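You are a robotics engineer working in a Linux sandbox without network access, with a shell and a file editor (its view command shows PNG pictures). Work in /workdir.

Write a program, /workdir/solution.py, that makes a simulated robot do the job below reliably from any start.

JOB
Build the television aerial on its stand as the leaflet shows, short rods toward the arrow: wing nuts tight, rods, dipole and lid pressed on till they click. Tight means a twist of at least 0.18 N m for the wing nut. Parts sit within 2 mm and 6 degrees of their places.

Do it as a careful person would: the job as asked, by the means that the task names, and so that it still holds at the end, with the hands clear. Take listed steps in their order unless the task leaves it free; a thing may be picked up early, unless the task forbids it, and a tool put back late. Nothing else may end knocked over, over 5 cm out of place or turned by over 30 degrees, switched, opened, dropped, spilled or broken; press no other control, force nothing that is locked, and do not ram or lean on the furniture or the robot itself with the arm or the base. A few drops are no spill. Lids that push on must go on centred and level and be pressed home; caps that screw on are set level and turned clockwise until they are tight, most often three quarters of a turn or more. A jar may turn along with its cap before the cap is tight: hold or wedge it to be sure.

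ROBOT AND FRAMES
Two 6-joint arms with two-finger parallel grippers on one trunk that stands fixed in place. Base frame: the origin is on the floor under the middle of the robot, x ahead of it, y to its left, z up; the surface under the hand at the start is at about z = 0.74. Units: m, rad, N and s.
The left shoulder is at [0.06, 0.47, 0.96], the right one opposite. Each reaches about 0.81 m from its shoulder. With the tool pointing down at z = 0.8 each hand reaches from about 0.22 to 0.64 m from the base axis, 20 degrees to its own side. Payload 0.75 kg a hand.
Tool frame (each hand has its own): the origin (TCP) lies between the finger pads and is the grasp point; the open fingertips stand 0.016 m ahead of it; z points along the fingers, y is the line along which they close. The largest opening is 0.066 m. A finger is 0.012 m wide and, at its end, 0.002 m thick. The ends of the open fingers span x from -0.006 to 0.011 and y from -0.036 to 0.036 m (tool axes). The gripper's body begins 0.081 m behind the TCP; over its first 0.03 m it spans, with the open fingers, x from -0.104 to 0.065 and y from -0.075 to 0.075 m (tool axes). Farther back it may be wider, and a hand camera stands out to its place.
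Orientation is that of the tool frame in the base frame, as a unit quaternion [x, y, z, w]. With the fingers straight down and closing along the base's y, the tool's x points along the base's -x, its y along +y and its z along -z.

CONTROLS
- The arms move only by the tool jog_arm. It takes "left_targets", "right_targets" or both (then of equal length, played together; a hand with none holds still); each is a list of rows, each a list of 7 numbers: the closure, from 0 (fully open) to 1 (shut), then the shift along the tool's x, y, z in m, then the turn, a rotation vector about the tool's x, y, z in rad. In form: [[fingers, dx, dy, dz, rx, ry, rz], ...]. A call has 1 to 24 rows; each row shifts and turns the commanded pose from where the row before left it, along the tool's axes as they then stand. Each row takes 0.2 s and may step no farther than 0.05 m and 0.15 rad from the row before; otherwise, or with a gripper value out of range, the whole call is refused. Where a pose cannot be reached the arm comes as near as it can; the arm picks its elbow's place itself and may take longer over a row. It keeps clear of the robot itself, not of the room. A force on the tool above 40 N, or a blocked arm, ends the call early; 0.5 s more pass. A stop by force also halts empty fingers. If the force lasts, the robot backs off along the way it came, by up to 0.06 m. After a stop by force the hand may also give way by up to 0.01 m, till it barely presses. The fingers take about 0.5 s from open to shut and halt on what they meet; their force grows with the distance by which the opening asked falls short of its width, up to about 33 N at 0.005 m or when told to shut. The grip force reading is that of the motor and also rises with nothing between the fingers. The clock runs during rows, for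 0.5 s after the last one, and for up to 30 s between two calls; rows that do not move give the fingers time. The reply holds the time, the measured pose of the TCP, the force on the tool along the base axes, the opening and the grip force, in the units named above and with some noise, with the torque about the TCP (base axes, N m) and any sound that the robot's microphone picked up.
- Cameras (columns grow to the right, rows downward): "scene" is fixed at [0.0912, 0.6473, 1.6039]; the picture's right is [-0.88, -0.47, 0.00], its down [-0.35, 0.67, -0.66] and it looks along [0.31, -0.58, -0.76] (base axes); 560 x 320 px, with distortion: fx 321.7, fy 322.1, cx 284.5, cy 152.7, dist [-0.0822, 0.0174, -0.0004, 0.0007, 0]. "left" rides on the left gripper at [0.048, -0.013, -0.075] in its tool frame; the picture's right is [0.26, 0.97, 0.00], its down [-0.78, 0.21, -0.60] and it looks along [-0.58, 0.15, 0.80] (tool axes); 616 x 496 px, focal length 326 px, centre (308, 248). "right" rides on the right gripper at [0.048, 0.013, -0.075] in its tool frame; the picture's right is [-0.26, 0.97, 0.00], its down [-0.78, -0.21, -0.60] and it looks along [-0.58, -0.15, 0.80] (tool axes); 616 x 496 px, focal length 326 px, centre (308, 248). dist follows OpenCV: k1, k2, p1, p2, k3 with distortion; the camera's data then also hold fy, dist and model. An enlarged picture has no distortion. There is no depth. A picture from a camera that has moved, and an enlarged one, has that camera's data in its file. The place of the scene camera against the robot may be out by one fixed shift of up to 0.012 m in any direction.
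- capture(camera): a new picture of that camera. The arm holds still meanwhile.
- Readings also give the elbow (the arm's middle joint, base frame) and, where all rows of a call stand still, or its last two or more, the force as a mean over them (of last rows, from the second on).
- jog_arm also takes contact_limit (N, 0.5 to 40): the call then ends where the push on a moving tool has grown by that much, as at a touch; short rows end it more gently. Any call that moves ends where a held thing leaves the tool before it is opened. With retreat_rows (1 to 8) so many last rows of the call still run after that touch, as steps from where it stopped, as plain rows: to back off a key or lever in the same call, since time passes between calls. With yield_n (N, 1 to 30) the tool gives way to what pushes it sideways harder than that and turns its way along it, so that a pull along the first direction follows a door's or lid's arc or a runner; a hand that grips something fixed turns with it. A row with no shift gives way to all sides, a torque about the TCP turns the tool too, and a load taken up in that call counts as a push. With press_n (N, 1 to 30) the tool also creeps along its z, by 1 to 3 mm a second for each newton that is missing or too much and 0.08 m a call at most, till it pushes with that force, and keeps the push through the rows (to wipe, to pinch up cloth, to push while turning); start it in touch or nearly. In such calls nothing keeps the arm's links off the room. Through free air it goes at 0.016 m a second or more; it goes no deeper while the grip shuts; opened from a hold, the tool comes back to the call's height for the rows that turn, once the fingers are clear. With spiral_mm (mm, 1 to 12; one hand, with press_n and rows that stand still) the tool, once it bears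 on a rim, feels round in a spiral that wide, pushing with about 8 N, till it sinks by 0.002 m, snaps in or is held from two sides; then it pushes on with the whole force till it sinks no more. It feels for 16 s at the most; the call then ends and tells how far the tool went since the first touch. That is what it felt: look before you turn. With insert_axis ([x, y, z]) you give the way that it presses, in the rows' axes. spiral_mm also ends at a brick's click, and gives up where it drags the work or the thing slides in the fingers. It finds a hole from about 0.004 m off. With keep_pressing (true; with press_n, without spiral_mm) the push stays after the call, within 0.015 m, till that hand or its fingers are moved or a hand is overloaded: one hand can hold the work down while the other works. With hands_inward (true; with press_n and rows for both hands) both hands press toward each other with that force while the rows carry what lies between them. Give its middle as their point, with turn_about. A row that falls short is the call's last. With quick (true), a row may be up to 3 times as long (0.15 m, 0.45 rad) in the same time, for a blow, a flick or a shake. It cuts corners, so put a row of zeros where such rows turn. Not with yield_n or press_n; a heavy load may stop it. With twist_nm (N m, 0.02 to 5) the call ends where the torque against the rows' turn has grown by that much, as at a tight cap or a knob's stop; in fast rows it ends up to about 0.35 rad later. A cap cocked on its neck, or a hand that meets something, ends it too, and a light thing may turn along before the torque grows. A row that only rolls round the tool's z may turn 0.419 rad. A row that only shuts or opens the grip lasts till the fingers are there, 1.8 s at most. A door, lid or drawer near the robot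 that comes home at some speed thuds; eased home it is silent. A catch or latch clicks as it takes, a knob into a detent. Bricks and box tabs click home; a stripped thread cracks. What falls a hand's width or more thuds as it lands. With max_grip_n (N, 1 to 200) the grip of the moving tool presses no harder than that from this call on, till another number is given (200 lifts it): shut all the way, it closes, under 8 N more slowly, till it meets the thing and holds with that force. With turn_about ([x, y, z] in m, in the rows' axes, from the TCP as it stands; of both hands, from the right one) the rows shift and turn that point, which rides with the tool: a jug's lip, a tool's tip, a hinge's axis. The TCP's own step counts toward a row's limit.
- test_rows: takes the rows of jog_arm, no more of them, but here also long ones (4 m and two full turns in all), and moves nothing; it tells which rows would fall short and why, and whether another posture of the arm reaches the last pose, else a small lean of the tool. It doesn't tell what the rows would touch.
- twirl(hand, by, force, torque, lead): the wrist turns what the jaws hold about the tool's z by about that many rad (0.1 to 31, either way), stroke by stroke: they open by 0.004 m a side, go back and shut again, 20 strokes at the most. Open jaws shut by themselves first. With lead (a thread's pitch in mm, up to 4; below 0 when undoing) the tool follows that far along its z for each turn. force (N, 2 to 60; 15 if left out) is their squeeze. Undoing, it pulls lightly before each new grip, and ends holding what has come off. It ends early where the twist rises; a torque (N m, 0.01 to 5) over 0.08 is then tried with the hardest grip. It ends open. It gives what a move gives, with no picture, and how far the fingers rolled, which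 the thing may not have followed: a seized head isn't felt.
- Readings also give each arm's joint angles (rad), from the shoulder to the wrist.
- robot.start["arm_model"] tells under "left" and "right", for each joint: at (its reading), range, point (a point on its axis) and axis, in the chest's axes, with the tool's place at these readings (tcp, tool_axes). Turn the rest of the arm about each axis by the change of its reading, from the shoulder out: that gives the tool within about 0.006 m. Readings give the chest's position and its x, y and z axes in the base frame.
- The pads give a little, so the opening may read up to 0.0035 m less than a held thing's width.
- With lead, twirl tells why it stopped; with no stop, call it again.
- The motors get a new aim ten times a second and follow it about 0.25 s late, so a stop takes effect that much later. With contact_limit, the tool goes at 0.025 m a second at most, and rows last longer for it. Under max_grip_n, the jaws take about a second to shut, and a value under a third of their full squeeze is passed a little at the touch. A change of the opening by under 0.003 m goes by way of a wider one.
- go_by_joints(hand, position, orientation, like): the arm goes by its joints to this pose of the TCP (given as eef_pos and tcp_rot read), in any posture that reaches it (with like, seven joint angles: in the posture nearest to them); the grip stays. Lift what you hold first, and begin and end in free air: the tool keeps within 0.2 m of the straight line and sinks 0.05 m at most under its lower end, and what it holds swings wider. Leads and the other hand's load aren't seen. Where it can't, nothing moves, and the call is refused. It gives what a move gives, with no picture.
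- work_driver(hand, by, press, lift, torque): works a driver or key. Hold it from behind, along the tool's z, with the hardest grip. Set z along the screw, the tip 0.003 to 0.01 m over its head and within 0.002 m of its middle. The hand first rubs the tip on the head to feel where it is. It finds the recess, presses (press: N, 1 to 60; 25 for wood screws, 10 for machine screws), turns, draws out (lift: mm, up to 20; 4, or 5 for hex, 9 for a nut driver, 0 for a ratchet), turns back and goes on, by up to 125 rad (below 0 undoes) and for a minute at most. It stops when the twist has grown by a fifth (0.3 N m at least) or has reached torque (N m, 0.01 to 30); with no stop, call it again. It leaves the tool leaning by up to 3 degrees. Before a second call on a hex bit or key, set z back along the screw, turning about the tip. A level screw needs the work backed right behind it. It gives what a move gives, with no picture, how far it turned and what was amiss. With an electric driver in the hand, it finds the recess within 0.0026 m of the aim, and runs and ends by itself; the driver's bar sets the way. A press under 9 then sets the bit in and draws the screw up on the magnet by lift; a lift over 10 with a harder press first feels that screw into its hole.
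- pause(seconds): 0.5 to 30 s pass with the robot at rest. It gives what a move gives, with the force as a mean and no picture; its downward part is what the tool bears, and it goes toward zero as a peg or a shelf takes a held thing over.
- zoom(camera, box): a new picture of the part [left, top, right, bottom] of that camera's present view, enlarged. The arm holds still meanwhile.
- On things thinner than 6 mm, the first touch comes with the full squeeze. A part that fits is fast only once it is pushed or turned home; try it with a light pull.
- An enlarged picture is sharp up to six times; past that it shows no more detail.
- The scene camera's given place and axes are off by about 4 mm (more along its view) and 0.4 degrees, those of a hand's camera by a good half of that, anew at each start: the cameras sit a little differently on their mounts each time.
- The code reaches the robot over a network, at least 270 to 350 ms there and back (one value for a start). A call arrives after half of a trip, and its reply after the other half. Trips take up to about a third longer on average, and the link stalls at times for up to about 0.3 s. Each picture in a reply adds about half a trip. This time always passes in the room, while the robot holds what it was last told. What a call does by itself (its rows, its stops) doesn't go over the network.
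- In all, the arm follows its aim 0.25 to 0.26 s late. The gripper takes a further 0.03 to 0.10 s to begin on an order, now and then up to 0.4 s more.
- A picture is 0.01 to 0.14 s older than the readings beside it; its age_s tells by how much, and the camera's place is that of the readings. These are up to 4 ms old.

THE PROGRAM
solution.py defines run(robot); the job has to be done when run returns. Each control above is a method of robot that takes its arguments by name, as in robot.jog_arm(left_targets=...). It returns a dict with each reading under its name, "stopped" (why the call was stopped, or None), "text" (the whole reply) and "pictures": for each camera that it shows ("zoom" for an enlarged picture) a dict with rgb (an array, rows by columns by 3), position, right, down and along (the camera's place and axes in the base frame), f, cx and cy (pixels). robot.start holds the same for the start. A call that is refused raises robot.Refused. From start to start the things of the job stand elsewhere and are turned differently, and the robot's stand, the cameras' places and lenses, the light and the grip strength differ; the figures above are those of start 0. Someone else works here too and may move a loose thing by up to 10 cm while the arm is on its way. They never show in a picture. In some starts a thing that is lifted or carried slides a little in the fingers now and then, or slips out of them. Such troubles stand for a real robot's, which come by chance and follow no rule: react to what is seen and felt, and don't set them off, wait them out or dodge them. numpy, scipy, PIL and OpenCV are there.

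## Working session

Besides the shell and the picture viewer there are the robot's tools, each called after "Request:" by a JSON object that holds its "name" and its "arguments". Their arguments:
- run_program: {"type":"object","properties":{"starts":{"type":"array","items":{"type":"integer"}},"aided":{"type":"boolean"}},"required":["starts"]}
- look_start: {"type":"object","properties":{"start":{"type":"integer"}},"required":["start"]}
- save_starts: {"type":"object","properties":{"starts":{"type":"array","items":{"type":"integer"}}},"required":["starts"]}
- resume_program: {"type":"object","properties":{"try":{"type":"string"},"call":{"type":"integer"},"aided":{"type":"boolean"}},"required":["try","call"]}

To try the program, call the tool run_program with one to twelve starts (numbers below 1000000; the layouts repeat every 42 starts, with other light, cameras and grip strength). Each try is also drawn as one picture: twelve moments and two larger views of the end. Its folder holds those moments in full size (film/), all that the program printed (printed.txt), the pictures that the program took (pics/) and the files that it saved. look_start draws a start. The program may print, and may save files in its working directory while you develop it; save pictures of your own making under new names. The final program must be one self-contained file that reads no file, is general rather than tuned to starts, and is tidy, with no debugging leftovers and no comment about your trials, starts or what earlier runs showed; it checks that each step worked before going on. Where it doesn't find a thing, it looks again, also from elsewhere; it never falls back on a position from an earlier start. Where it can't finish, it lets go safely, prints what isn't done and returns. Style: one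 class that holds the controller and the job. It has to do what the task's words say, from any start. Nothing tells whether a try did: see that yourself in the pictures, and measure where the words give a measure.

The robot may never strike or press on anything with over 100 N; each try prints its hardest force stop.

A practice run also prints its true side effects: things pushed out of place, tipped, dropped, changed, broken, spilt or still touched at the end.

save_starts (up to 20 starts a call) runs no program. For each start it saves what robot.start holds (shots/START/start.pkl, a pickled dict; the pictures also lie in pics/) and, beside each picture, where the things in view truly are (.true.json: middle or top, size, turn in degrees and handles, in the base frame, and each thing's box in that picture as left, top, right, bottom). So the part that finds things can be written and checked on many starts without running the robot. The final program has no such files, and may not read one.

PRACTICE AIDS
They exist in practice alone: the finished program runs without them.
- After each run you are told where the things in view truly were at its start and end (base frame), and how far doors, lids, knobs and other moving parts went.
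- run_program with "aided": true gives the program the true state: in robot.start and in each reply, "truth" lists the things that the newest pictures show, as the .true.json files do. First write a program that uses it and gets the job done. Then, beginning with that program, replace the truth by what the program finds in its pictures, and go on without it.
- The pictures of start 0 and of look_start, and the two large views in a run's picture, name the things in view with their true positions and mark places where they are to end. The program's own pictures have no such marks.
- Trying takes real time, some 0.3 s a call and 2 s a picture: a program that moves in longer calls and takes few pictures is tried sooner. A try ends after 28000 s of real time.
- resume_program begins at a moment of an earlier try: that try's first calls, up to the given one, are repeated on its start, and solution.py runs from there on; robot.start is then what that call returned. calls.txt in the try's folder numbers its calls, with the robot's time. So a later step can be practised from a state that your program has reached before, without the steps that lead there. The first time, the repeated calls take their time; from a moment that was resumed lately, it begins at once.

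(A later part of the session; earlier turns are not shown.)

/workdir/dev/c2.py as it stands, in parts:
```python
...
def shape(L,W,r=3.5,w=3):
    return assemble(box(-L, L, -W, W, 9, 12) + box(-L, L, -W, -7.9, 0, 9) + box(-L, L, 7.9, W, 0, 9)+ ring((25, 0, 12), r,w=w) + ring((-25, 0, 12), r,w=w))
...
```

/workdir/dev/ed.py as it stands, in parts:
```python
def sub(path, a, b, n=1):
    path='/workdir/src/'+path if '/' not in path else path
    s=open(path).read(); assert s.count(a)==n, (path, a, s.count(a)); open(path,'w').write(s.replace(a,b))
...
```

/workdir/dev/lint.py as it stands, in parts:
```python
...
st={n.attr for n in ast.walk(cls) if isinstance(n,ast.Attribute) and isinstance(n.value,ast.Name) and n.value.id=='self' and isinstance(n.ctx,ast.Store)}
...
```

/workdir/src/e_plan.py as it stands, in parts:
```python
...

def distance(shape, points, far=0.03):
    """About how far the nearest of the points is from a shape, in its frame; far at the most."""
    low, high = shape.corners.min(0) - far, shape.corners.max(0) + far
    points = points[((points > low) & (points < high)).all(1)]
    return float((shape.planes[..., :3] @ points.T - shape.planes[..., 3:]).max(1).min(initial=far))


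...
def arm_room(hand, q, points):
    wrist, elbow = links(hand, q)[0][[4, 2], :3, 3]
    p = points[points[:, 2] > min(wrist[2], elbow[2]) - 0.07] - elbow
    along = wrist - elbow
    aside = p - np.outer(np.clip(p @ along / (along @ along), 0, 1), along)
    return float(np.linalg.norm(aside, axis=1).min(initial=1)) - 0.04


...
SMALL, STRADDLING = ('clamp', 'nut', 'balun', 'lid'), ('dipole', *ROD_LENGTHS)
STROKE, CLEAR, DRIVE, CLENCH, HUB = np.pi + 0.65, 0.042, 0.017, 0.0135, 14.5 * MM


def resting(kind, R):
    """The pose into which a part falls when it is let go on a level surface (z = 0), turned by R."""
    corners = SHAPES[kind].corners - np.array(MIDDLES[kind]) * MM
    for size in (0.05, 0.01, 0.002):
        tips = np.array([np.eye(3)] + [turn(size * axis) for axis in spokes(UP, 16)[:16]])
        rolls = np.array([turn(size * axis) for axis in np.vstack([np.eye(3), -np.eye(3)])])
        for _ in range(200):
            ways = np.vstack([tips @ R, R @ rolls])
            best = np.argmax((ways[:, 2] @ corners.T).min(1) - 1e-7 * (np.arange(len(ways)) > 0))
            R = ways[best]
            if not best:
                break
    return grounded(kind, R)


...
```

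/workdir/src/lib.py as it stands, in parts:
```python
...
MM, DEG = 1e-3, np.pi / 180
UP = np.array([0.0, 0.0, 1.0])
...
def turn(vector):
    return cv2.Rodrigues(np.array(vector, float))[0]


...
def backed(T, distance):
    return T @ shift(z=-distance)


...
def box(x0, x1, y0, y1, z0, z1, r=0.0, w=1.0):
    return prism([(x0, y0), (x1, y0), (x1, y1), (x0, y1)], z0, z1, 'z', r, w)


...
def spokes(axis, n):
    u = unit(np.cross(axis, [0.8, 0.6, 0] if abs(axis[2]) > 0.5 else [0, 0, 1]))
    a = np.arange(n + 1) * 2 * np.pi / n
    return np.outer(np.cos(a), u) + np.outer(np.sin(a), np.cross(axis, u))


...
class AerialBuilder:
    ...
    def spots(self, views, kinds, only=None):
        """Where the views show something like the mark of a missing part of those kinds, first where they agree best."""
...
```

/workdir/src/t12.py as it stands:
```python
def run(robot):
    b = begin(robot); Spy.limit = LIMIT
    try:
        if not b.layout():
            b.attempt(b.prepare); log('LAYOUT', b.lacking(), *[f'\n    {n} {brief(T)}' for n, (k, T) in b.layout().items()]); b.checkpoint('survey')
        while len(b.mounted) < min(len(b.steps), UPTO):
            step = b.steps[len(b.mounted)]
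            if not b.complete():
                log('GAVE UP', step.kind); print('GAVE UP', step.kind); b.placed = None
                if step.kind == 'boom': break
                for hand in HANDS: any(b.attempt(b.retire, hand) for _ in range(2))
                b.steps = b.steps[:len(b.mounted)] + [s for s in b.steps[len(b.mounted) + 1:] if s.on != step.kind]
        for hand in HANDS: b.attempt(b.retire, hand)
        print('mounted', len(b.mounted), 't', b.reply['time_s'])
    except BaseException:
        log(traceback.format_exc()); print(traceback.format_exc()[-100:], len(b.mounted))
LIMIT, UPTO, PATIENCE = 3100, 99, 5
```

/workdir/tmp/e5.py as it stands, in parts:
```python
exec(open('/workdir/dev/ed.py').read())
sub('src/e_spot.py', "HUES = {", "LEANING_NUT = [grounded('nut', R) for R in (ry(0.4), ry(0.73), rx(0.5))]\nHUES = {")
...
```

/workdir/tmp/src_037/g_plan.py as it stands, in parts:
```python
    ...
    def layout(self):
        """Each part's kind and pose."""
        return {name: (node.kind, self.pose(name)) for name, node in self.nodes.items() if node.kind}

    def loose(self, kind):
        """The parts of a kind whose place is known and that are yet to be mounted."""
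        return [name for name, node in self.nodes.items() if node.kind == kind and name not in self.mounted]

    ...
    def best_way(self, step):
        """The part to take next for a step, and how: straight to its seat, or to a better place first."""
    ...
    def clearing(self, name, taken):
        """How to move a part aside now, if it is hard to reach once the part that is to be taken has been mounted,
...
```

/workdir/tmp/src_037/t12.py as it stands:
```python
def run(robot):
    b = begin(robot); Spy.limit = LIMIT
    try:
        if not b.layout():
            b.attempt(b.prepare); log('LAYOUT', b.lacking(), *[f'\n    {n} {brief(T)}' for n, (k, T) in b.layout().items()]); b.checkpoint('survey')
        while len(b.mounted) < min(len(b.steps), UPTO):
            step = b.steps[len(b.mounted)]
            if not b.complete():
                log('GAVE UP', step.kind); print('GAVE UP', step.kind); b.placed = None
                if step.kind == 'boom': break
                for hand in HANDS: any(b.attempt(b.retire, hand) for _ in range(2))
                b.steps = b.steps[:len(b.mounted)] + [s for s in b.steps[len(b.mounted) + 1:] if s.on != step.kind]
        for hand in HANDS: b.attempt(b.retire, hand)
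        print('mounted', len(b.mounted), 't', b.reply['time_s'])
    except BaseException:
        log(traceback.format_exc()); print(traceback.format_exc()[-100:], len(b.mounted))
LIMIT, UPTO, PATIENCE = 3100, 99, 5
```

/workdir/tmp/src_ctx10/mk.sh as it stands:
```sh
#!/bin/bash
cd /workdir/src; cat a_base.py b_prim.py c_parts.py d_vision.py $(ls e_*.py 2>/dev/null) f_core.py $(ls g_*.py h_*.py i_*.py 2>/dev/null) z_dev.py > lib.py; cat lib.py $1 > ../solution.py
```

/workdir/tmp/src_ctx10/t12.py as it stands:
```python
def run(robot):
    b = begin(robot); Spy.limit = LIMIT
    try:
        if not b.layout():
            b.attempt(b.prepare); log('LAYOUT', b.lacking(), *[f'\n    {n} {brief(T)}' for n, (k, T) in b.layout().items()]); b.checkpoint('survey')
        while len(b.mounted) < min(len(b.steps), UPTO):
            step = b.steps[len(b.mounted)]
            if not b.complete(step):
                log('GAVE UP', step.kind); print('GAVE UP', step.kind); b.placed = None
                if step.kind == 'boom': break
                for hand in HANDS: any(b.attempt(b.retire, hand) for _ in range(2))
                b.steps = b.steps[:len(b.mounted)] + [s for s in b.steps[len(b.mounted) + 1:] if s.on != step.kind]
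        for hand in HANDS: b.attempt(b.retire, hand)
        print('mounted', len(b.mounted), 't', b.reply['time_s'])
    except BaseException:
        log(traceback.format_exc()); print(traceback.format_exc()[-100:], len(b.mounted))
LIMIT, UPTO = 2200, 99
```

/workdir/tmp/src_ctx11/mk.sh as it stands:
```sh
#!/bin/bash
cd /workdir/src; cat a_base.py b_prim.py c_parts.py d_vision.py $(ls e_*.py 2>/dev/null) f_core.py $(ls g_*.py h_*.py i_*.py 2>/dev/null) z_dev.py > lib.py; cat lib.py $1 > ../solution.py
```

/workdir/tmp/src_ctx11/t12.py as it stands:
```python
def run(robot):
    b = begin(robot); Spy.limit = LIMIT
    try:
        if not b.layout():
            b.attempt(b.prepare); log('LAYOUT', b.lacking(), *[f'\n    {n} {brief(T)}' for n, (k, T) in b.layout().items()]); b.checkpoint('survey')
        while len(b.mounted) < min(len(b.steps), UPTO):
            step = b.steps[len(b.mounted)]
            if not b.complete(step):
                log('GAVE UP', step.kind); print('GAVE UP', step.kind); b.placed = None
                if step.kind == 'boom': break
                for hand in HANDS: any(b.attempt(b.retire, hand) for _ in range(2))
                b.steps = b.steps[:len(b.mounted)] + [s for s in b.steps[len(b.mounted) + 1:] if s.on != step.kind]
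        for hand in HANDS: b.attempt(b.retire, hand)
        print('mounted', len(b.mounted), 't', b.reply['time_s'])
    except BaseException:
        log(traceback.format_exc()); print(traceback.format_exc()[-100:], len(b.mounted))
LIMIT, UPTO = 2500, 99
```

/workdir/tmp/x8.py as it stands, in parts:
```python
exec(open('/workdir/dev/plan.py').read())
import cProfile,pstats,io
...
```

```bash
cd /workdir && sed -n 140,317p src/e_plan.py
```

```text
            R = ways[best]
            if not best:
                break
    return grounded(kind, R)


def grounded(kind, R):
    return lifted(frame(R), -lowest(SHAPES[kind], frame(R)))


def righting(kind, G, width):
    """The ways to set a part that is held so down on z = 0, first those in which it falls least and ends most nearly upright."""
    upright, middle = grounded(kind, np.eye(3)), np.append(np.array(MIDDLES[kind]) * MM, 1)
    options = [Rec(held=upright, lands=upright, cost=lean(G))] if lean(G) < 48.5 * DEG else []
    for bearing, drop in itertools.product(() if options else np.arange(8) * np.pi / 4, (0, 0.012)):
        turns = {slant: ry(slant) @ rz(bearing) @ DOWN @ G[:3, :3].T for slant in np.arange(10, 71, 5) * DEG}
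        for slant in sorted(turns, key=lambda slant: -turns[slant][2, 2]):
            held = lifted(grounded(kind, turns[slant]), drop)
            if lowest(BODY, held @ G) > 0.007 and fingertips_low(held @ G, width + 0.008) > 0.001 and (held - upright)[2] @ middle < 0.04:
                lands = max((resting(kind, ry(error) @ turns[slant]) for error in (-6 * DEG, 3 * DEG)), key=tilt)
                cost = 8 * tilt(lands) + 2 * tilt(inv(lands) @ held) + (held - lands)[2] @ middle / 0.006 + slant
                options.append(Rec(held=held, lands=lands, cost=cost))
                break
    return sorted(options, key=lambda option: option.cost)


def leaflet_step(kind, on, x, z, first, turns=2, thread=0.0):
    """A part's seat (mm) on another, how far above it they first meet, in how many ways it can be turned there,
    and how far it is screwed down from there. The held part goes no lower than floor, and is pressed with force at most."""
    seats = [frame(rz(2 * np.pi * k / turns), (x * MM, 0, z * MM)) for k in range(turns)]
    floor, force = (-2, 11) if kind in ROD_LENGTHS else (3.5 if kind == 'lid' else -5, 24)
    return Rec(kind=kind, on=on, seats=seats, first=first * MM, thread=thread * MM, floor=floor * MM, force=force, clicks=kind in ('lid', *STRADDLING))


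LEAFLET = [leaflet_step(*entry) for entry in (
    ('boom', 'stand', -10.1, 85.8, 26.2, 1), ('clamp', 'boom', 0, 6, 11.2),
    ('nut', 'boom', -25, 23.6, 2.6, 18, 5.6), ('nut', 'boom', 25, 23.6, 2.6, 18, 5.6),
    ('bracket', 'boom', -220.5, 5.5, 13, 1), ('nut', 'boom', -265, 25.4, 2.6, 18, 6.9),
    ('dipole', 'boom', -125, 5.2, 9.8), ('balun', 'dipole', 0, 23, 5), ('lid', 'dipole', 0, 22, 6),
    *[('reflector', 'bracket', x, top - 9.1, 9.1) for x, top in STEPS],
    *[(kind, 'boom', x, 5.9, 9.1) for kind, places in (('red', (-68, 70)), ('yellow', (125, 180)), ('green', (235, 290))) for x in places])]


def effort(hand, T):
    return strain(inverse(hand, T, 0.04), T)


def posture_cost(hand, T, width, points, rise=0.008):
    """How hard it is to work with the tool at T, to come to it along the fingers and to rise from it."""
    cost = effort(hand, T)
    if cost == np.inf or inverse(hand, lifted(T, rise), 0.02) is None or inverse(hand, backed(T, 0.05), 0.02) is None:
        return np.inf
    near = points[np.abs(points - backed(T, 0.06)[:3, 3]).max(1) < 0.17]
    room = np.inf
    for U in (T, backed(T, 0.02), backed(T, 0.045), lifted(T, rise)):
        room = min(room, hand_room(U, width, near))
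        if room < 0:
            return np.inf
    if arm_room(hand, inverse(hand, T), points) < 0.005:
        return np.inf
    return cost + 2 * max(1 - room / 0.003, 0)


def skews(kind, grip, bold=False):
    """By how much (degrees) the jaws may be twisted and tipped against a grip. Small parts turn into line, and a nut's hub is round."""
    if bold:
        return list(itertools.product((0, 12, -12, 24, -24, 36, -36, 48, -48), (0, 8, -8, 16, -16, 24, -24)))[1:]
    if kind == 'nut':
        return [(twist, 0) for twist in (0, 14, -14, 28, -28, 42, -42)[:7 if grip.fits else 3]]
    return [(0, 0), (10, 0), (-10, 0)][:3 if kind in SMALL else 1]


def pick_option(hand, grip, kind, T, points, bold=False):
    """The best way to take a part that lies at T with this grip.

    A nut that lies on its side is taken with level jaws, and by its wings with the fingertips on the ground."""
    rolled_over = kind == 'nut' and abs(T[2, 1]) > 0.7
    plain, best = T @ frame(rz(-math.atan(T[2, 0] / T[2, 1]) if rolled_over else 0)) @ grip.G, None
    if lean(plain) > 53 * DEG or norm(plain[:2, 3] - SHOULDER[hand][:2]) > 0.76 or (rolled_over and abs(plain[2, 1]) > 0.5):
        return None
    floor, own, pad = max(lowest(SHAPES[kind], T), TABLE), move(T, CLOUDS[kind]), move(plain, PAD)
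    groping = rolled_over and grip.width > 0.03
    for twist, tip in skews(kind, grip, bold):
        cost = grip.cost + abs(twist) / (35 if kind == 'nut' and grip.fits else 12) + abs(tip) / 6
        tool = turned(turned(plain, tip * DEG * np.cross(plain[:3, 1], UP), pad), twist * DEG * UP, pad) if twist or tip else plain
        if cost + effort(hand, tool) >= (best.cost if best else np.inf):
            continue
        p = move(inv(tool), own)
        between = np.abs(p[(np.abs(p[:, 0] - PAD[0]) < 0.007) & (np.abs(p[:, 2] - 0.008) < 0.008), 1])
        width = max(grip.width, 2 * between.max(initial=0)) if twist or tip else grip.width
        for gap, more in ((0.007, 0), (0.011, 0.2), (0.004, 0.8)):
            opening = min(width + 2 * gap, OPENING)
            higher = max(floor + 0.0012 - fingertips_low(tool, opening), -0.005 if groping else 0)
            if higher < (0.004 if tip else 0.003):
                total = cost + more + posture_cost(hand, lifted(tool, higher), opening, np.vstack([points, own]))
                if total < (best.cost if best else np.inf):
                    best = Rec(cost=total, hand=hand, grip=grip, G=inv(T) @ lifted(tool, higher), opening=opening,
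                               skew=(twist, tip), groping=groping, stage=None)
                    break
    return best


def transfer_picks(kind, T, points, bold=False):
    """All the ways to take a part that lies at T; the bold ones meet a small part at a slant."""
    if kind in SMALL or not bold:
        for grip in sorted(GRIPS[kind], key=lambda grip: lean(T @ grip.G)):
            yield from filter(None, (pick_option(hand, grip, kind, T, points, bold) for hand in HANDS))


def pressing_way(kind, T, points):
    """The best way to press home a part that sits at T: with the shut fingertips, or in the grip where it has no free top."""
    if kind in TAPS:
        ways = [Rec(cost=posture_cost(hand, T @ G, 0, points), hand=hand, G=G, opening=0) for hand in HANDS for G in TAPS[kind]]
    else:
        ways = [pick_option(hand, grip, kind, T, points) for hand in HANDS for grip in GRIPS[kind] if grip.fits]
    return min((way for way in ways if way and way.cost < np.inf), key=lambda way: way.cost, default=None)


def easiest_pick(kind, T, points):
    """The cost of the easiest way to take a part, or of the first that is easy enough."""
    least = np.inf
    for option in itertools.chain(transfer_picks(kind, T, points), transfer_picks(kind, T, points, True)):
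        least = min(least, option.cost)
        if least < 2:
            break
    return least


def seat_option(hand, G, width, step, fixture, points):
    """The cost and the seat that suit a part held so best."""
    ranked = sorted((effort(hand, fixture @ seat @ G), k) for k, seat in enumerate(step.seats) if lean(G) < 53 * DEG)
    costs = [(posture_cost(hand, fixture @ step.seats[k] @ G, width + 0.007, points, step.first + 0.008), k)
             for cost, k in ranked[:4] if cost < np.inf]
    cost, k = min(costs, default=(np.inf, 0))
    return cost, step.seats[k]


def direct_way(kind, T, points, seatings):
    """The best pick of a part at T after which it can be mounted at once."""
    best = None
    for seating in seatings:
        if best and seating.cost + seating.grip.cost >= best.cost:
            break
        option = pick_option(seating.hand, seating.grip, kind, T, points)
        if option and (best is None or option.cost + seating.cost < best.cost):
            best = option
            best.cost += seating.cost
    return best


def rolled(T, angle):
    """The tool's pose when the middle of the fingers is on the axis of T and they are rolled about it."""
    return T @ frame(rz(angle)) @ shift(x=-PAD[0])


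def turning_way(hand, seat, points):
    """The best posture for spinning a nut down to its seat by rolling the wrist: the joints at the middle of a stroke."""
    near, best = points[np.abs(points - seat).max(1) < 0.25], None
    rolls = np.arange(-11, 12) * STROKE / 15
    for slant, bearing in [(0, 0)] + list(itertools.product(np.arange(5, 31, 5) * DEG, np.arange(12) * 30 * DEG)):
        R = rz(bearing) @ ry(slant) @ DOWN
        for higher in (0, 0.003):
            tips = max(0.002 + 0.023 * math.sin(slant), 0.007) + higher
            T = frame(R, seat + 0.014 * UP - (0.0157 - (0.014 - tips) / math.cos(slant)) * R[:, 2])
            q = inverse(hand, T, -0.2)
            if q is None:
                continue
            q[5] = 0
            T = forward(hand, q)
            cost = effort(hand, T) + (slant / 0.3) ** 2 + higher / 0.01
            if cost >= (best.cost if best else np.inf) or inverse(hand, backed(T, 0.04), 0.02) is None or arm_room(hand, q, points) < 0.005:
                continue
            rooms = np.array([hand_room(rolled(T, roll), CLEAR, near) for roll in rolls])
            for k in range(len(rolls) - 15):
                total, middle = cost + 3 * max(1 - rooms[k:k + 16].min() / 0.003, 0) ** 2, (rolls[k] + rolls[k + 15]) / 2
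                if total + 0.1 * abs(middle) < (best.cost if best else np.inf):
                    best = Rec(cost=total + 0.1 * abs(middle), hand=hand, T=T @ frame(rz(middle)), room=rooms[k:k + 16].min())
    return best
```

```bash
cd /workdir && cat src/a_base.py; cat dev/plan.py | head -30
```

```text
"""Builds the television aerial on its stand, in the order of the leaflet.

The parts are found in the hand cameras' pictures by fitting their edges. One Kalman filter keeps the poses of all
parts together with the errors of both arms, so that each picture also tells where the hand truly is.
"""
import itertools
import math
import re
from types import SimpleNamespace as Rec

import cv2
import numpy as np
from scipy.spatial import cKDTree
from scipy.spatial.transform import Rotation

# ---------------------------------------------------------------- frames
MM, DEG = 1e-3, np.pi / 180
UP = np.array([0.0, 0.0, 1.0])
DOWN = np.diag([-1.0, 1.0, -1.0])


def rx(a):
    c, s = math.cos(a), math.sin(a)
    return np.array([[1, 0, 0], [0, c, -s], [0, s, c]])


def ry(a):
    c, s = math.cos(a), math.sin(a)
    return np.array([[c, 0, s], [0, 1, 0], [-s, 0, c]])


def rz(a):
    c, s = math.cos(a), math.sin(a)
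    return np.array([[c, -s, 0], [s, c, 0], [0, 0, 1]])


def turn(vector):
    return cv2.Rodrigues(np.array(vector, float))[0]


def rotvec(R):
    v = np.array([R[2, 1] - R[1, 2], R[0, 2] - R[2, 0], R[1, 0] - R[0, 1]]) / 2
    s, c = math.sqrt(v @ v), (R[0, 0] + R[1, 1] + R[2, 2] - 1) / 2
    if c < -0.9:
        return Rotation.from_matrix(R).as_rotvec()
    return v * (math.atan2(s, c) / s) if s > 1e-12 else v


def frame(R=None, p=(0, 0, 0)):
    T = np.eye(4)
    if R is not None:
        T[:3, :3] = R
    T[:3, 3] = p
    return T


def shift(x=0.0, y=0.0, z=0.0):
    return frame(None, (x, y, z))


def inv(T):
    return frame(T[:3, :3].T, -T[:3, :3].T @ T[:3, 3])


def norm(v):
    return float(np.linalg.norm(v))


def unit(v):
    return np.asarray(v, float) / norm(v)


def move(T, points):
    return points @ T[:3, :3].T + T[:3, 3]


def nudge(T, x):
    """T after a shift x[:3] and a turn x[3:] in its own axes."""
    return T @ frame(turn(x[3:]), x[:3])


def offset(T, U):
    """The nudge that takes T to U."""
    D = inv(T) @ U
    return np.concatenate([D[:3, 3], rotvec(D[:3, :3])])


def adjoint(T):
    """Carries a nudge of a frame over to the frame that lies at T in it."""
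    R, (x, y, z) = T[:3, :3].T, T[:3, 3]
    A = np.zeros((6, 6))
    A[:3, :3] = A[3:, 3:] = R
    A[:3, 3:] = R @ np.array([[0, z, -y], [-z, 0, x], [y, -x, 0]])
    return A


def spread(*values):
    """Six standard deviations from mm and degrees."""
    return np.array(values, float) * [MM, MM, MM, DEG, DEG, DEG]


def heading(T):
    return math.atan2(T[1, 0] - T[0, 1], T[0, 0] + T[1, 1])


def tilt(T):
    return math.acos(min(1.0, max(-1.0, T[2, 2])))


def wrap(angle, period=2 * np.pi):
    return (angle + period / 2) % period - period / 2


def tool_axes(yaw, pitch=0.0, roll=0.0):
    """Fingers down and closing along y, then leaned about that line (pitch), across it (roll) and turned."""
    return rz(yaw) @ rx(roll) @ ry(-pitch) @ DOWN


def lifted(T, height):
    return shift(z=height) @ T


def backed(T, distance):
    return T @ shift(z=-distance)


def turned(T, vector, point):
    """T turned about a point, both in the base frame."""
    R = turn(vector)
    return frame(R, point - R @ point) @ T


# ---------------------------------------------------------------- the arms
HANDS = ('left', 'right')
OTHER = {'left': 'right', 'right': 'left'}
SIDE = {'left': 1.0, 'right': -1.0}
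SHOULDER = {hand: np.array([0.06, 0.47 * side, 0.96]) for hand, side in SIDE.items()}
LOWEST = np.array([-3.0, -1.75, 0.40, -3.0, 0.25, -2.98])
HIGHEST = np.array([3.0, 1.22, 3.0, 3.0, 2.14, 2.98])
LINKS = ((0, 0, 0), (0, 0, 0), (0.0595, 0, 0.3), (0, 0, 0.2), (0, 0, 0.1), (0, 0, 0.1998))
MASSES = (0.0, 0.8, 0.35, 0.4, 0.1, 0.6)
MASS_PLACES = np.array([(0, 0, 0), (0.02, 0, 0.2), (0, 0, 0.1), (0, 0, 0.05), (0, 0, 0.05), (0, 0, -0.075)])
OPENING = 0.066
PAD = np.array([3.5, 0, 12]) * MM


def links(hand, q):
    """The frame of each link in the base frame, the tool's last, and the joints' axes."""
    T, frames, axes = frame(None, SHOULDER[hand]), [], []
    for i, link in enumerate(LINKS):
        rolls = i in (0, 3, 5)
        T = T @ frame(rz(-SIDE[hand] * q[i]) if rolls else ry(q[i]), link)
        frames.append(T)
        axes.append(-SIDE[hand] * T[:3, 2] if rolls else T[:3, 1])
    return np.array(frames), np.array(axes)


def forward(hand, q):
    return links(hand, q)[0][-1]


def jacobian(hand, q):
    """The tool's nudge for a turn of each joint."""
    frames, axes = links(hand, q)
    R = frames[-1, :3, :3]
    return np.hstack([np.cross(axes, frames[-1, :3, 3] - frames[:, :3, 3]) @ R, axes @ R]).T


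def gravity_load(hand, q):
    frames, axes = links(hand, q)
    places = np.einsum('kij,kj->ki', frames[:, :3, :3], MASS_PLACES) + frames[:, :3, 3]
    moments = [(np.array(MASSES[i:]) @ (places[i:] - frames[i, :3, 3])) for i in range(6)]
    return (np.cross(moments, -9.8 * UP) * axes).sum(1)


def within_range(q, margin):
    return (q >= LOWEST + margin).all() and (q <= HIGHEST - margin).all()


def inverse(hand, T, margin=0.0):
    """Joint angles with the elbow up for a tool pose, or None."""
    x, y, z = T[:3, 3] - 0.1998 * T[:3, 2] - SHOULDER[hand]
    upper, bend = math.hypot(0.0595, 0.3), math.atan2(0.0595, 0.3)
    cosine = (x * x + y * y + z * z - upper ** 2 - 0.09) / (0.6 * upper)
    if abs(cosine) > 1:
        return None
    waist, elbow = math.atan2(y, x), math.acos(cosine)
    shoulder = math.atan2(math.hypot(x, y), z) - math.atan2(0.3 * math.sin(elbow), upper + 0.3 * cosine) - bend
    M, s = (rz(waist) @ ry(shoulder + elbow + bend)).T @ T[:3, :3], -SIDE[hand]
    q = np.array([s * waist, shoulder, elbow + bend, s * math.atan2(M[1, 2], M[0, 2]), tilt(M), s * math.atan2(M[2, 1], -M[2, 0])])
    return q if within_range(q, margin) else None


def read_pose(reply, hand):
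    return frame(Rotation.from_quat(reply[hand + '_tcp_rot']).as_matrix(), reply[hand + '_eef_pos'])


def joints_at(hand, q, T):
    """The joint angles near q that give the tool pose T."""
    for _ in range(2):
        q = q + np.linalg.lstsq(jacobian(hand, q), offset(forward(hand, q), T), rcond=1e-3)[0]
    return q


def read_joints(reply, hand):
    """Joint angles from the coarse joint readings, made finer by the tool's pose."""
    q = np.delete(np.array(reply[hand + '_joint angles'], float), 2)
    weight = 1 / np.array([1e-4, 1e-4, 1e-4, 8e-4, 8e-4, 8e-4])
    J = jacobian(hand, q) * weight[:, None]
    return q + np.linalg.solve(J.T @ J + np.eye(6) / 8e-4 ** 2, J.T @ (weight * offset(forward(hand, q), read_pose(reply, hand))))


def camera_pose(picture):
    u, _, v = np.linalg.svd(np.array([picture['right'], picture['down'], picture['along']], float).T)
    return frame(u @ v, picture['position'])


exec(open('/workdir/dev/q2.py').read())
def draw(b,pts,extra=[],f='/workdir/tmp/a.png'):
    im=np.full((600,1400,3),255,np.uint8)
    P=lambda p:(int(700-p[1]*1000),int(770-p[0]*1000))
    c=move(b.pose('mat'),np.array([(x,y,0) for x,y in ((-.18,-.45),(.18,-.45),(.18,.45),(-.18,.45))]))
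    cv2.polylines(im,[np.array([P(p) for p in c])],True,(255,0,0))
    for p in pts: cv2.circle(im,P(p),1,(0,0,0) if p[2]<0.8 else (0,160,0))
    for p in extra: cv2.circle(im,P(p),2,(0,0,255))
    cv2.imwrite(f,im)
```

```bash
cd /workdir && cat > /tmp/e1.py <<'E'
exec(open('/workdir/dev/ed.py').read())
sub('src/e_plan.py','''def distance(shape, points, far=0.03):
    """About how far the nearest of the points is from a shape, in its frame; far at the most."""
    low, high = shape.corners.min(0) - far, shape.corners.max(0) + far
    points = points[((points > low) & (points < high)).all(1)]
''','''def boxed(points, low, high):
    """Those of the points that lie in a box."""
    x, y, z = points.T
    return points.compress((x > low[0]) & (x < high[0]) & (y > low[1]) & (y < high[1]) & (z > low[2]) & (z < high[2]), 0)


def around(points, middle, reach):
    return boxed(points, middle - reach, middle + reach)


def distance(shape, points, far=0.03):
    """About how far the nearest of the points is from a shape, in its frame; far at the most."""
    points = boxed(points, shape.corners.min(0) - far, shape.corners.max(0) + far)
''')
sub('src/e_plan.py','''    near = points[np.abs(points - backed(T, 0.06)[:3, 3]).max(1) < 0.17]
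''','''    near = around(points, backed(T, 0.06)[:3, 3], 0.17)
''')
sub('src/e_plan.py','''    near, best = points[np.abs(points - seat).max(1) < 0.25], None
''','''    near, best = around(points, seat, 0.25), None
''')
sub('src/e_plan.py','''    for size in (0.05, 0.01, 0.002):
        tips = np.array([np.eye(3)] + [turn(size * axis) for axis in spokes(UP, 16)[:16]])
        rolls = np.array([turn(size * axis) for axis in np.vstack([np.eye(3), -np.eye(3)])])
        for _ in range(200):''','''    for tips, rolls in TUMBLES:
        for _ in range(200):''')
sub('src/e_plan.py','''STROKE, CLEAR, DRIVE, CLENCH, HUB = np.pi + 0.65, 0.042, 0.017, 0.0135, 14.5 * MM
''','''STROKE, CLEAR, DRIVE, CLENCH, HUB = np.pi + 0.65, 0.042, 0.017, 0.0135, 14.5 * MM
TUMBLES = [(np.array([np.eye(3)] + [turn(size * axis) for axis in spokes(UP, 16)[:16]]),
            np.array([turn(size * axis) for axis in np.vstack([np.eye(3), -np.eye(3)])])) for size in (0.05, 0.01, 0.002)]
''')
sub('src/e_plan.py','''    p = points[points[:, 2] > min(wrist[2], elbow[2]) - 0.07] - elbow
''','''    p = points.compress(points[:, 2] > min(wrist[2], elbow[2]) - 0.07, 0) - elbow
''')
E
python3 /tmp/e1.py; grep -n "max(1) <\|all(1)" src/[a-i]_*.py | cut -c1-200; cat dev/q2.py | head -30; ls runs/037_start0/state | head -50 | tr '\n' ' '
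```

```text
src/b_prim.py:79:    inside = lambda way: ((planes @ np.append((e[:3] + e[3:6]) / 2 + 0.5e-3 * way, -1)).max(1) < 0).any()
src/d_vision.py:79:    keep &= (q[:, 2] > 0.02) & (np.abs(project(view, q) - view.size / 2) < view.size / 2 - 3).all(1)
src/d_vision.py:85:    sharp = rim | (E[index, 6:9] == E[index, 9:12]).all(1)
src/e_spot.py:76:    uv = uv[(np.abs(on_plane(view, inv(C), uv, 0)[:, :2]) < MAT_SIZE / 2 + 0.05).all(1)]
src/g_plan.py:65:                near = [p[np.abs(p - spots[k]).max(1) < 0.32] for p in (now, then)]
src/h_move.py:26:            near = points[((points > corners.min(0) - far) & (points < corners.max(0) + far)).all(1)]
src/h_seek.py:53:        uv = uv[((uv >= 0) & (uv < view.size)).all(1)]
exec(open('/workdir/dev/q1.py').read().split("if __name__")[0])
def st(run,tag): return revive(R,sorted(glob.glob(f'/workdir/runs/{run}/state/*{tag}*'))[-1])
_st=st
def st(run,tag):
    b=_st(run,tag)
    for k,v in dict(lead=dict.fromkeys(HANDS,(-SAG,np.zeros(6))),refuted=[],suspects=[],latched=0).items():
        if not hasattr(b,k): setattr(b,k,v)
    b.steps=[Rec(**{**vars(next(l for l in LEAFLET if l.kind==s.kind)),**vars(s)}) for s in b.steps]
    return b
0047_survey.pkl 0107_hover boom.pkl 0123_set boom.pkl 0125_done boom.pkl 0169_hover nut 2.pkl 0189_set nut 2.pkl 0531_done nut 2.pkl 0571_hover nut 1.pkl 0595_set nut 1.pkl 1073_hover bracket.pkl 1090_set bracket.pkl 1092_done bracket.pkl 1204_hover nut 1.pkl 1258_set nut 1.pkl 1304_done nut 1.pkl 
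```

```bash
cd /workdir && cat src/g_plan.py src/h_move.py
```

```text
    # ---- planning
    def layout(self):
        """Each part's kind and pose."""
        return {name: (node.kind, self.pose(name)) for name, node in self.nodes.items() if node.kind}

    def loose(self, kind):
        """The parts of a kind whose place is known and that are yet to be mounted."""
        return [name for name, node in self.nodes.items() if node.kind == kind and name not in self.mounted]

    def obstacles(self, layout, without=None):
        """Points on the robot, the wall and the parts of a layout, without one of them and what is mounted on that."""
        wall = move(self.pose('mat'), WALL) + [0, 1.5 * self.doubt('mat')[1], 0]
        gone = [name for name, node in self.nodes.items() if without and without in (name, node.parent)]
        return np.vstack([ROBOT, wall] + [move(T, CLOUDS[kind]) for name, (kind, T) in layout.items() if name not in gone])

    def foresee(self, index, name):
        """The obstacles as they will be when a step's turn has come for a part, and the pose of what it goes on."""
        layout, used = self.layout(), {name, *self.mounted}
        del layout[name]
        for k in range(len(self.mounted), index):
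            step = self.steps[k]
            other = step.kind if step.kind in SINGLE else k
            if other != name:
                layout[other] = (step.kind, layout[step.on][1] @ step.seats[0])
        return self.obstacles(layout), layout[self.steps[index].on][1]

    def seatings(self, step, fixture, points):
        """The hands and grips with which a step can be done, the best first."""
        options = [Rec(hand=hand, grip=grip, cost=1.5 * seat_option(hand, grip.G, grip.width, step, fixture, points)[0])
                   for hand in HANDS for grip in GRIPS[step.kind] if grip.fits]
        return sorted([o for o in options if o.cost < np.inf], key=lambda o: o.cost + o.grip.cost)

    def free_spots(self, points, depth):
        """Places on the mat within depth of its middle line, each with its distance to the nearest thing that stands or hangs there."""
        spots = move(self.pose('mat'), np.array([(x, y, 0) for x in np.arange(-depth, depth + 0.01, 0.025) for y in np.arange(-0.4, 0.41, 0.025)]))
        clear = cKDTree(points[:, :2]).query(spots[:, :2])[0]
        return spots[clear > 0.022], clear[clear > 0.022]

    def on_mat(self, kind, T):
        """Whether a part at T has its foot on the mat and keeps off the leaflet behind it."""
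        corners = move(inv(self.pose('mat')) @ T, SHAPES[kind].corners)
        foot = corners[corners[:, 2] < corners[:, 2].min() + 0.002]
        return (np.abs(foot[:, :2]) < MAT_SIZE / 2 - 0.015).all() and np.abs(corners[:, 0]).max() < MAT_SIZE[0] / 2 + 0.01

    def staging(self, kind, hand, G, width, now, then, seatings):
        """Where and how to set a held part down, the more upright the better."""
        stages = (self.stage_for(kind, hand, G, width, way, now, then, seatings) for way in righting(kind, G, width)[:3])
        return next(filter(None, stages), None)

    def stage_for(self, kind, hand, G, width, setting, now, then, seatings):
        """Where to set a held part down so that it is easy to take up again, if possible straight for its step.

        now and then are the obstacles at the two times."""
        held, lands = setting.held, setting.lands
        spots, clear = self.free_spots(np.vstack([now, then]), 0.1 if tilt(inv(held) @ lands) > 0.05 else 0.15)
        stretch = {h: (np.maximum(np.linalg.norm(spots[:, :2] - SHOULDER[h][:2], axis=1) - 0.5, 0) / 0.06) ** 2 for h in HANDS}
        handy = [grip for grip in sorted(GRIPS[kind], key=lambda grip: lean(lands @ grip.G)) if lean(lands @ grip.G) < 53 * DEG]
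        righters = [Rec(hand=h, grip=grip, cost=2.0) for grip in handy if lean(grip.G) < 48.5 * DEG for h in HANDS]
        anyhow = [Rec(hand=hand, grip=grip, cost=5.0 if tilt(lands) < 0.1 else 15.0) for grip in handy[:16]]
        for takers in filter(None, ((seatings if tilt(lands) < 0.1 else righters)[:12], anyhow)):
            rank = stretch[hand] + np.min([stretch[s.hand] for s in takers[:6]], 0) + np.maximum(0.06 - clear, 0) / 0.02
            found = []
            for k in np.argsort(rank)[:70]:
                near = [p[np.abs(p - spots[k]).max(1) < 0.32] for p in (now, then)]
                stages = [frame(rz(a), spots[k]) for a in heading(self.pose('mat')) + np.arange(12) * 30 * DEG]
                stages = [S for S in stages if self.on_mat(kind, S @ lands)]
                rough = [effort(hand, S @ held @ G) + min(s.cost + effort(s.hand, S @ lands @ s.grip.G) for s in takers) for S in stages]
                for cost, S in sorted(zip(rough, stages), key=lambda item: item[0])[:5]:
                    room = min(distance(SHAPES[kind], move(inv(S @ lands), p)) for p in near) if cost < np.inf else 0
                    cost = posture_cost(hand, S @ held @ G, width + 0.008, near[0]) if room > 0.012 else np.inf
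                    way = direct_way(kind, S @ lands, near[1], takers) if cost < np.inf else None
                    if way:
                        found.append(Rec(cost=setting.cost + cost + way.cost + (0.03 - room) / 0.01 + 0.3 * rank[k], T=S @ held, lands=S @ lands))
                        break
                if len(found) == 4:
                    break
            if found:
                return min(found, key=lambda o: o.cost)
        return None

    def staged_way(self, kind, T, now, then, seatings):
        """The best pick of a part at T for setting it down at a better place."""
        picks, found = list(transfer_picks(kind, T, now)), []
        picks = picks or list(transfer_picks(kind, T, now, bold=True))
        righted = lambda option: min((way.cost for way in righting(kind, option.G, option.grip.width)), default=np.inf)
        for option in sorted(sorted(picks, key=lambda o: o.cost)[:40], key=lambda o: o.cost + righted(o))[:6]:
            stage = self.staging(kind, option.hand, option.G, option.grip.width, now, then, seatings)
            if stage:
                found.append(Rec(**{**vars(option), 'cost': option.cost + stage.cost + 3, 'stage': stage}))
            if len(found) == 2:
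                break
        return min(found, key=lambda o: o.cost, default=None)

    def best_way(self, step):
        """The part to take next for a step, and how: straight to its seat, or to a better place first."""
        layout, names = self.layout(), self.loose(step.kind)
        seat = (layout[step.on][1] @ step.seats[0])[:3, 3]
        names = [name for name in names if norm(layout[name][1][:3, 3] - seat) < 0.02] or names
        points = {name: self.obstacles(layout, name) for name in names}
        seatings = self.seatings(step, layout[step.on][1], points[names[0]] if len(names) == 1 else self.obstacles(layout))
        ways = {name: direct_way(step.kind, layout[name][1], points[name], seatings) for name in names}
        for name in sorted(names, key=lambda n: tilt(layout[n][1])):
            if min(way.cost if way else np.inf for way in ways.values()) > seatings[0].cost + 7 + 3 * self.transfers:
                staged = self.staged_way(step.kind, layout[name][1], points[name], points[name], seatings)
                ways[name] = min(filter(None, (ways[name], staged)), key=lambda way: way.cost, default=None)
        return min(((name, way) for name, way in ways.items() if way), key=lambda item: item[1].cost, default=(names[0], None))

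    def clearing(self, name, taken):
        """How to move a part aside now, if it is hard to reach once the part that is to be taken has been mounted,
        and will be harder than now by then or by its own turn."""
        step, layout = self.step(), self.layout()
        kind, T = layout[name]
        after = {**layout, taken: (step.kind, layout[step.on][1] @ step.seats[0])}
        if all(s.kind != kind for s in self.steps[len(self.mounted):]):  # dev
            return None  # dev
        if distance(SHAPES[step.kind], move(inv(after[taken][1]) @ T, CLOUDS[kind]), 0.2) >= 0.2:
            return None
        later = easiest_pick(kind, T, self.obstacles(after, name))
        if later < 3:
            return None
        index = max(k for k, s in enumerate(self.steps) if s.kind == kind)
        now, (then, fixture) = self.obstacles(layout, name), self.foresee(index, name)
        if easiest_pick(kind, T, now) > min(max(later, easiest_pick(kind, T, then)) - 1, 20):
            return None
        return self.staged_way(kind, T, now, then, self.seatings(self.steps[index], fixture, then))

    # ---- travelling
    def tool_at(self, hand, q):
        """Where the tool truly is when the joints read q."""
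        arm = shift(*-SHOULDER[hand]) @ forward(hand, q + self.joint_errors(hand, q)[0])
        return self.nodes[hand + ' base'].T @ arm @ self.nodes[hand + ' wrist'].T @ self.nodes[hand].T

    def load(self, hand):
        return next((name for name, node in self.nodes.items() if node.kind and node.parent == hand), None)

    def surroundings(self, hand):
        """Points on all that a travelling hand has to keep clear of."""
        other = links(OTHER[hand], self.q[OTHER[hand]])[0][[2, 4, 5], :3, 3]
        arm = (np.linspace(other[:-1], other[1:], 12).reshape(-1, 1, 3) + 0.07 * np.vstack([np.eye(3), -np.eye(3)])).reshape(-1, 3)
        return np.vstack([self.obstacles(self.layout(), self.load(hand)), move(self.pose('mat'), EASEL), arm])

    def clearance(self, hand, q, points):
        """The room around the hand, the forearm and the load, which needs more the longer it is, at the joint readings q; 0.03 at the most."""
        T, load, width = self.tool_at(hand, q), self.load(hand), max(self.width(hand), OPENING * (1 - self.closure[hand]))
        bodies = [(BODY, T, 1)] + [(FINGERS[s], T @ shift(y=s * width / 2), 1) for s in (-1, 1)]
        if load:
            bodies.append((SHAPES[self.nodes[load].kind], T @ self.nodes[load].T, 0.9 + self.span(hand) / 0.25))
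        rooms = [arm_room(hand, q, points), 0.03]
        for shape, U, need in bodies:
            corners, far = move(U, shape.corners), 0.03 * need
            near = points[((points > corners.min(0) - far) & (points < corners.max(0) + far)).all(1)]
            rooms += [distance(shape, move(inv(U), near), far) / need, (corners[:, 2].min() - TABLE) / need]
        return min(rooms)

    def span(self, hand):
        """How far the load stands out."""
        return np.abs(SHAPES[self.nodes[self.load(hand)].kind].corners).max() if self.load(hand) else 0

    def above(self, hand, T, height):
        """Joint readings for the pose T raised to a height, and drawn in toward the shoulder as far as need be."""
        inward = unit(np.append(SHOULDER[hand][:2] - T[:2, 3], 0))
        for k in range(9):
            q = self.joints_for(hand, shift(*(0.02 * k * inward + max(height - T[2, 3], 0) * UP)) @ T, 0.02)
            if q is not None and q[2] > 0.6:
                return q
        return None

    def routes(self, hand, end):
        """Ways through the joints' space to the readings end, the shortest first."""
        S, E = self.pose(hand), self.tool_at(hand, end)
        yield [end]
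        for height in (0.85, 0.9, 0.95, 1.0, 1.06):
            for out, back in ((0, 0), (0.05, 0), (0, 0.05), (0.05, 0.05)):
                first, last = backed(S, out), backed(E, back)
                stops = [self.joints_for(hand, first), self.above(hand, first, height), self.above(hand, last, height), self.joints_for(hand, last)]
                yield [q for q in stops if q is not None] + [end]
            near = [self.above(hand, frame(T[:3, :3], SHOULDER[hand] + (T[:3, 3] - SHOULDER[hand]) * [0.8, 0.8, 1]), height) for T in (S, E)]
            yield [q for q in (self.above(hand, S, height), *near, self.above(hand, E, height)) if q is not None] + [end]
        for shifts, height in zip(DETOURS, itertools.cycle((0.92, 0.98, 1.04))):
            first, last = shift(*shifts[0]) @ S, shift(*shifts[1]) @ E
            stops = [self.joints_for(hand, first), self.above(hand, first, height), self.above(hand, last, height), self.joints_for(hand, last)]
            yield [q for q in stops if q is not None] + [end]

    def travel(self, hand, end, width=None):
        """Takes the hand through free air to the joint readings end, by a route with room to spare."""
        if end is None:
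            raise RuntimeError('the place is out of reach')
        if width is not None:
            self.closure[hand] = 1 - width / OPENING
        points, span, best = self.surroundings(hand), self.span(hand), None
        ends = [self.clearance(hand, q, points) for q in (self.q[hand], end)]
        for tried, stops in enumerate(self.routes(hand, end)):
            path, gone, last = [], [0.0], self.q[hand]
            for stop in stops:
                turns = np.abs(stop - last)
                sweep = turns @ [0.5, 0.55, 0.4, 0.1, 0.2, 0.03] + span * (turns[0] + turns[3:].sum())
                count = int(np.ceil(max(sweep / 0.045, turns[3:].sum() / 0.22 + turns[:3].sum() / 0.15) - 0.05))
                shares = np.linspace(0, 1, count + 1)[0 if path and count else 1:]
                path += [last + (stop - last) * share for share in shares]
                gone += [gone[-1] + sweep * share for share in shares]
                last = stop if count else last
            spare = 0.0
            for q, s in zip(path, gone[1:]):
                need = min(0.025, ends[0] - 0.002 + 0.12 * s, ends[1] - 0.002 + 0.12 * (gone[-1] - s))
                spare = min(spare, (self.clearance(hand, q, points) - need) / (0.6 * abs(need) + 0.003))
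                if best and spare <= best.spare:
                    break
            else:
                best = Rec(spare=spare, path=path or [end])
            if best.spare >= (0 if tried < 25 else -0.5):
                break
        log('travel', hand, len(best.path), 'spare', round(best.spare, 1), tried, (np.array(ends) * 1e3).round())  # dev
        if best.spare < -1:
            raise RuntimeError('no free way for the hand')
        if not self.follow(hand, best.path, quick=True):
            raise RuntimeError('the hand was stopped on its way')
        self.note_lead(hand)

    def park(self, hand):
        q = PARKED
        if norm(self.q[hand] - q) > 0.2:
            self.travel(hand, q)

    def lookout(self, hand, point, reach, avoid=()):
        """Joint readings and their cost for a view of a point from about that far above, unlike the views to avoid."""
        options, points = [], self.surroundings(hand)
        for slant, bearing, spin in itertools.product((0, 0.25, 0.5, 0.75), np.arange(8) * np.pi / 4, np.arange(12) * np.pi / 6):
            R = rz(bearing) @ ry(slant) @ rz(spin) @ DOWN
            if slant or not bearing:
                q = inverse(hand, frame(R @ rx(-0.2), point - reach * R[:, 2]) @ inv(self.lens[hand]), 0.1)
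                if q is not None and q[2] > 0.7:
                    alike = sum(max(0, 1 - norm(R[:, 2] - d) / 0.5) for d in avoid)
                    options.append((4 * slant ** 2 + 0.15 * norm(q - self.q[hand]) + 0.15 * abs(q[3]) + 3 * alike, q, R[:, 2]))
        for cost, q, direction in sorted(options, key=lambda o: o[0])[:30]:
            if self.clearance(hand, q, points) > 0.025:
                return Rec(cost=cost, hand=hand, q=q, direction=direction)
        return None
```

```bash
cd /workdir && cat > /tmp/e1.py <<'E'
exec(open('/workdir/dev/ed.py').read())
sub('src/g_plan.py','near = [p[np.abs(p - spots[k]).max(1) < 0.32] for p in (now, then)]','near = [around(p, spots[k], 0.32) for p in (now, then)]')
sub('src/h_move.py','near = points[((points > corners.min(0) - far) & (points < corners.max(0) + far)).all(1)]','near = boxed(points, corners.min(0) - far, corners.max(0) + far)')
sub('src/t12.py','3100, 99, 5','4200, 99, 5')
E
python3 /tmp/e1.py; ./src/mk.sh t12.py; python3 dev/lint.py; cat > /tmp/p1.py <<'E'
exec(open('/workdir/dev/plan.py').read())
import cProfile,pstats,time
b=st('037_start5','done boom')
t=time.time()
pr=cProfile.Profile(); pr.enable()
for k in (1,2,4,6,9):
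    try:
        s=b.steps[k]; 
        if k>1: 
            kind=s.kind; name=b.loose(kind)[0]; lay=b.layout()
            w=b.clearing(name, b.loose('clamp')[0])
        else: w=b.best_way(s)
    except Exception as e: print('err',k,repr(e))
pr.disable(); print(time.time()-t)
pstats.Stats(pr).sort_stats('tottime').print_stats(8)
E
cd /workdir/tmp && python3 /tmp/p1.py 2>&1 | tail -18 | cut -c1-150
```

```text
unused globals ['from_truth', 'json', 'sys']
double []
unknown attrs {'trace_fit', 'checkpoint', 'dump_views'} clash set() unused {'__init__', 'build'}
0.39241504669189453
         41803 function calls (41790 primitive calls) in 0.392 seconds

   Ordered by: internal time
   List reduced from 124 to 8 due to restriction <8>

   ncalls  tottime  percall  cumtime  percall filename:lineno(function)
      496    0.076    0.000    0.095    0.000 <string>:652(boxed)
      414    0.048    0.000    0.134    0.000 <string>:662(distance)
      327    0.043    0.000    0.043    0.000 <string>:73(move)
     2763    0.028    0.000    0.028    0.000 {method 'reduce' of 'numpy.ufunc' objects}
      421    0.024    0.000    0.053    0.000 <string>:180(inverse)
      537    0.020    0.000    0.020    0.000 {method 'compress' of 'numpy.ndarray' objects}
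       41    0.011    0.000    0.031    0.001 <string>:684(arm_room)
```

```bash
cd /workdir && sed -i 's/4200, 99, 5/3800, 99, 5/' src/t12.py && ./src/mk.sh t12.py && python3 -c "import ast;ast.parse(open('solution.py').read())" && rm -rf tmp/src_038 && cp -r src tmp/src_038
```

```text
(no output)
```

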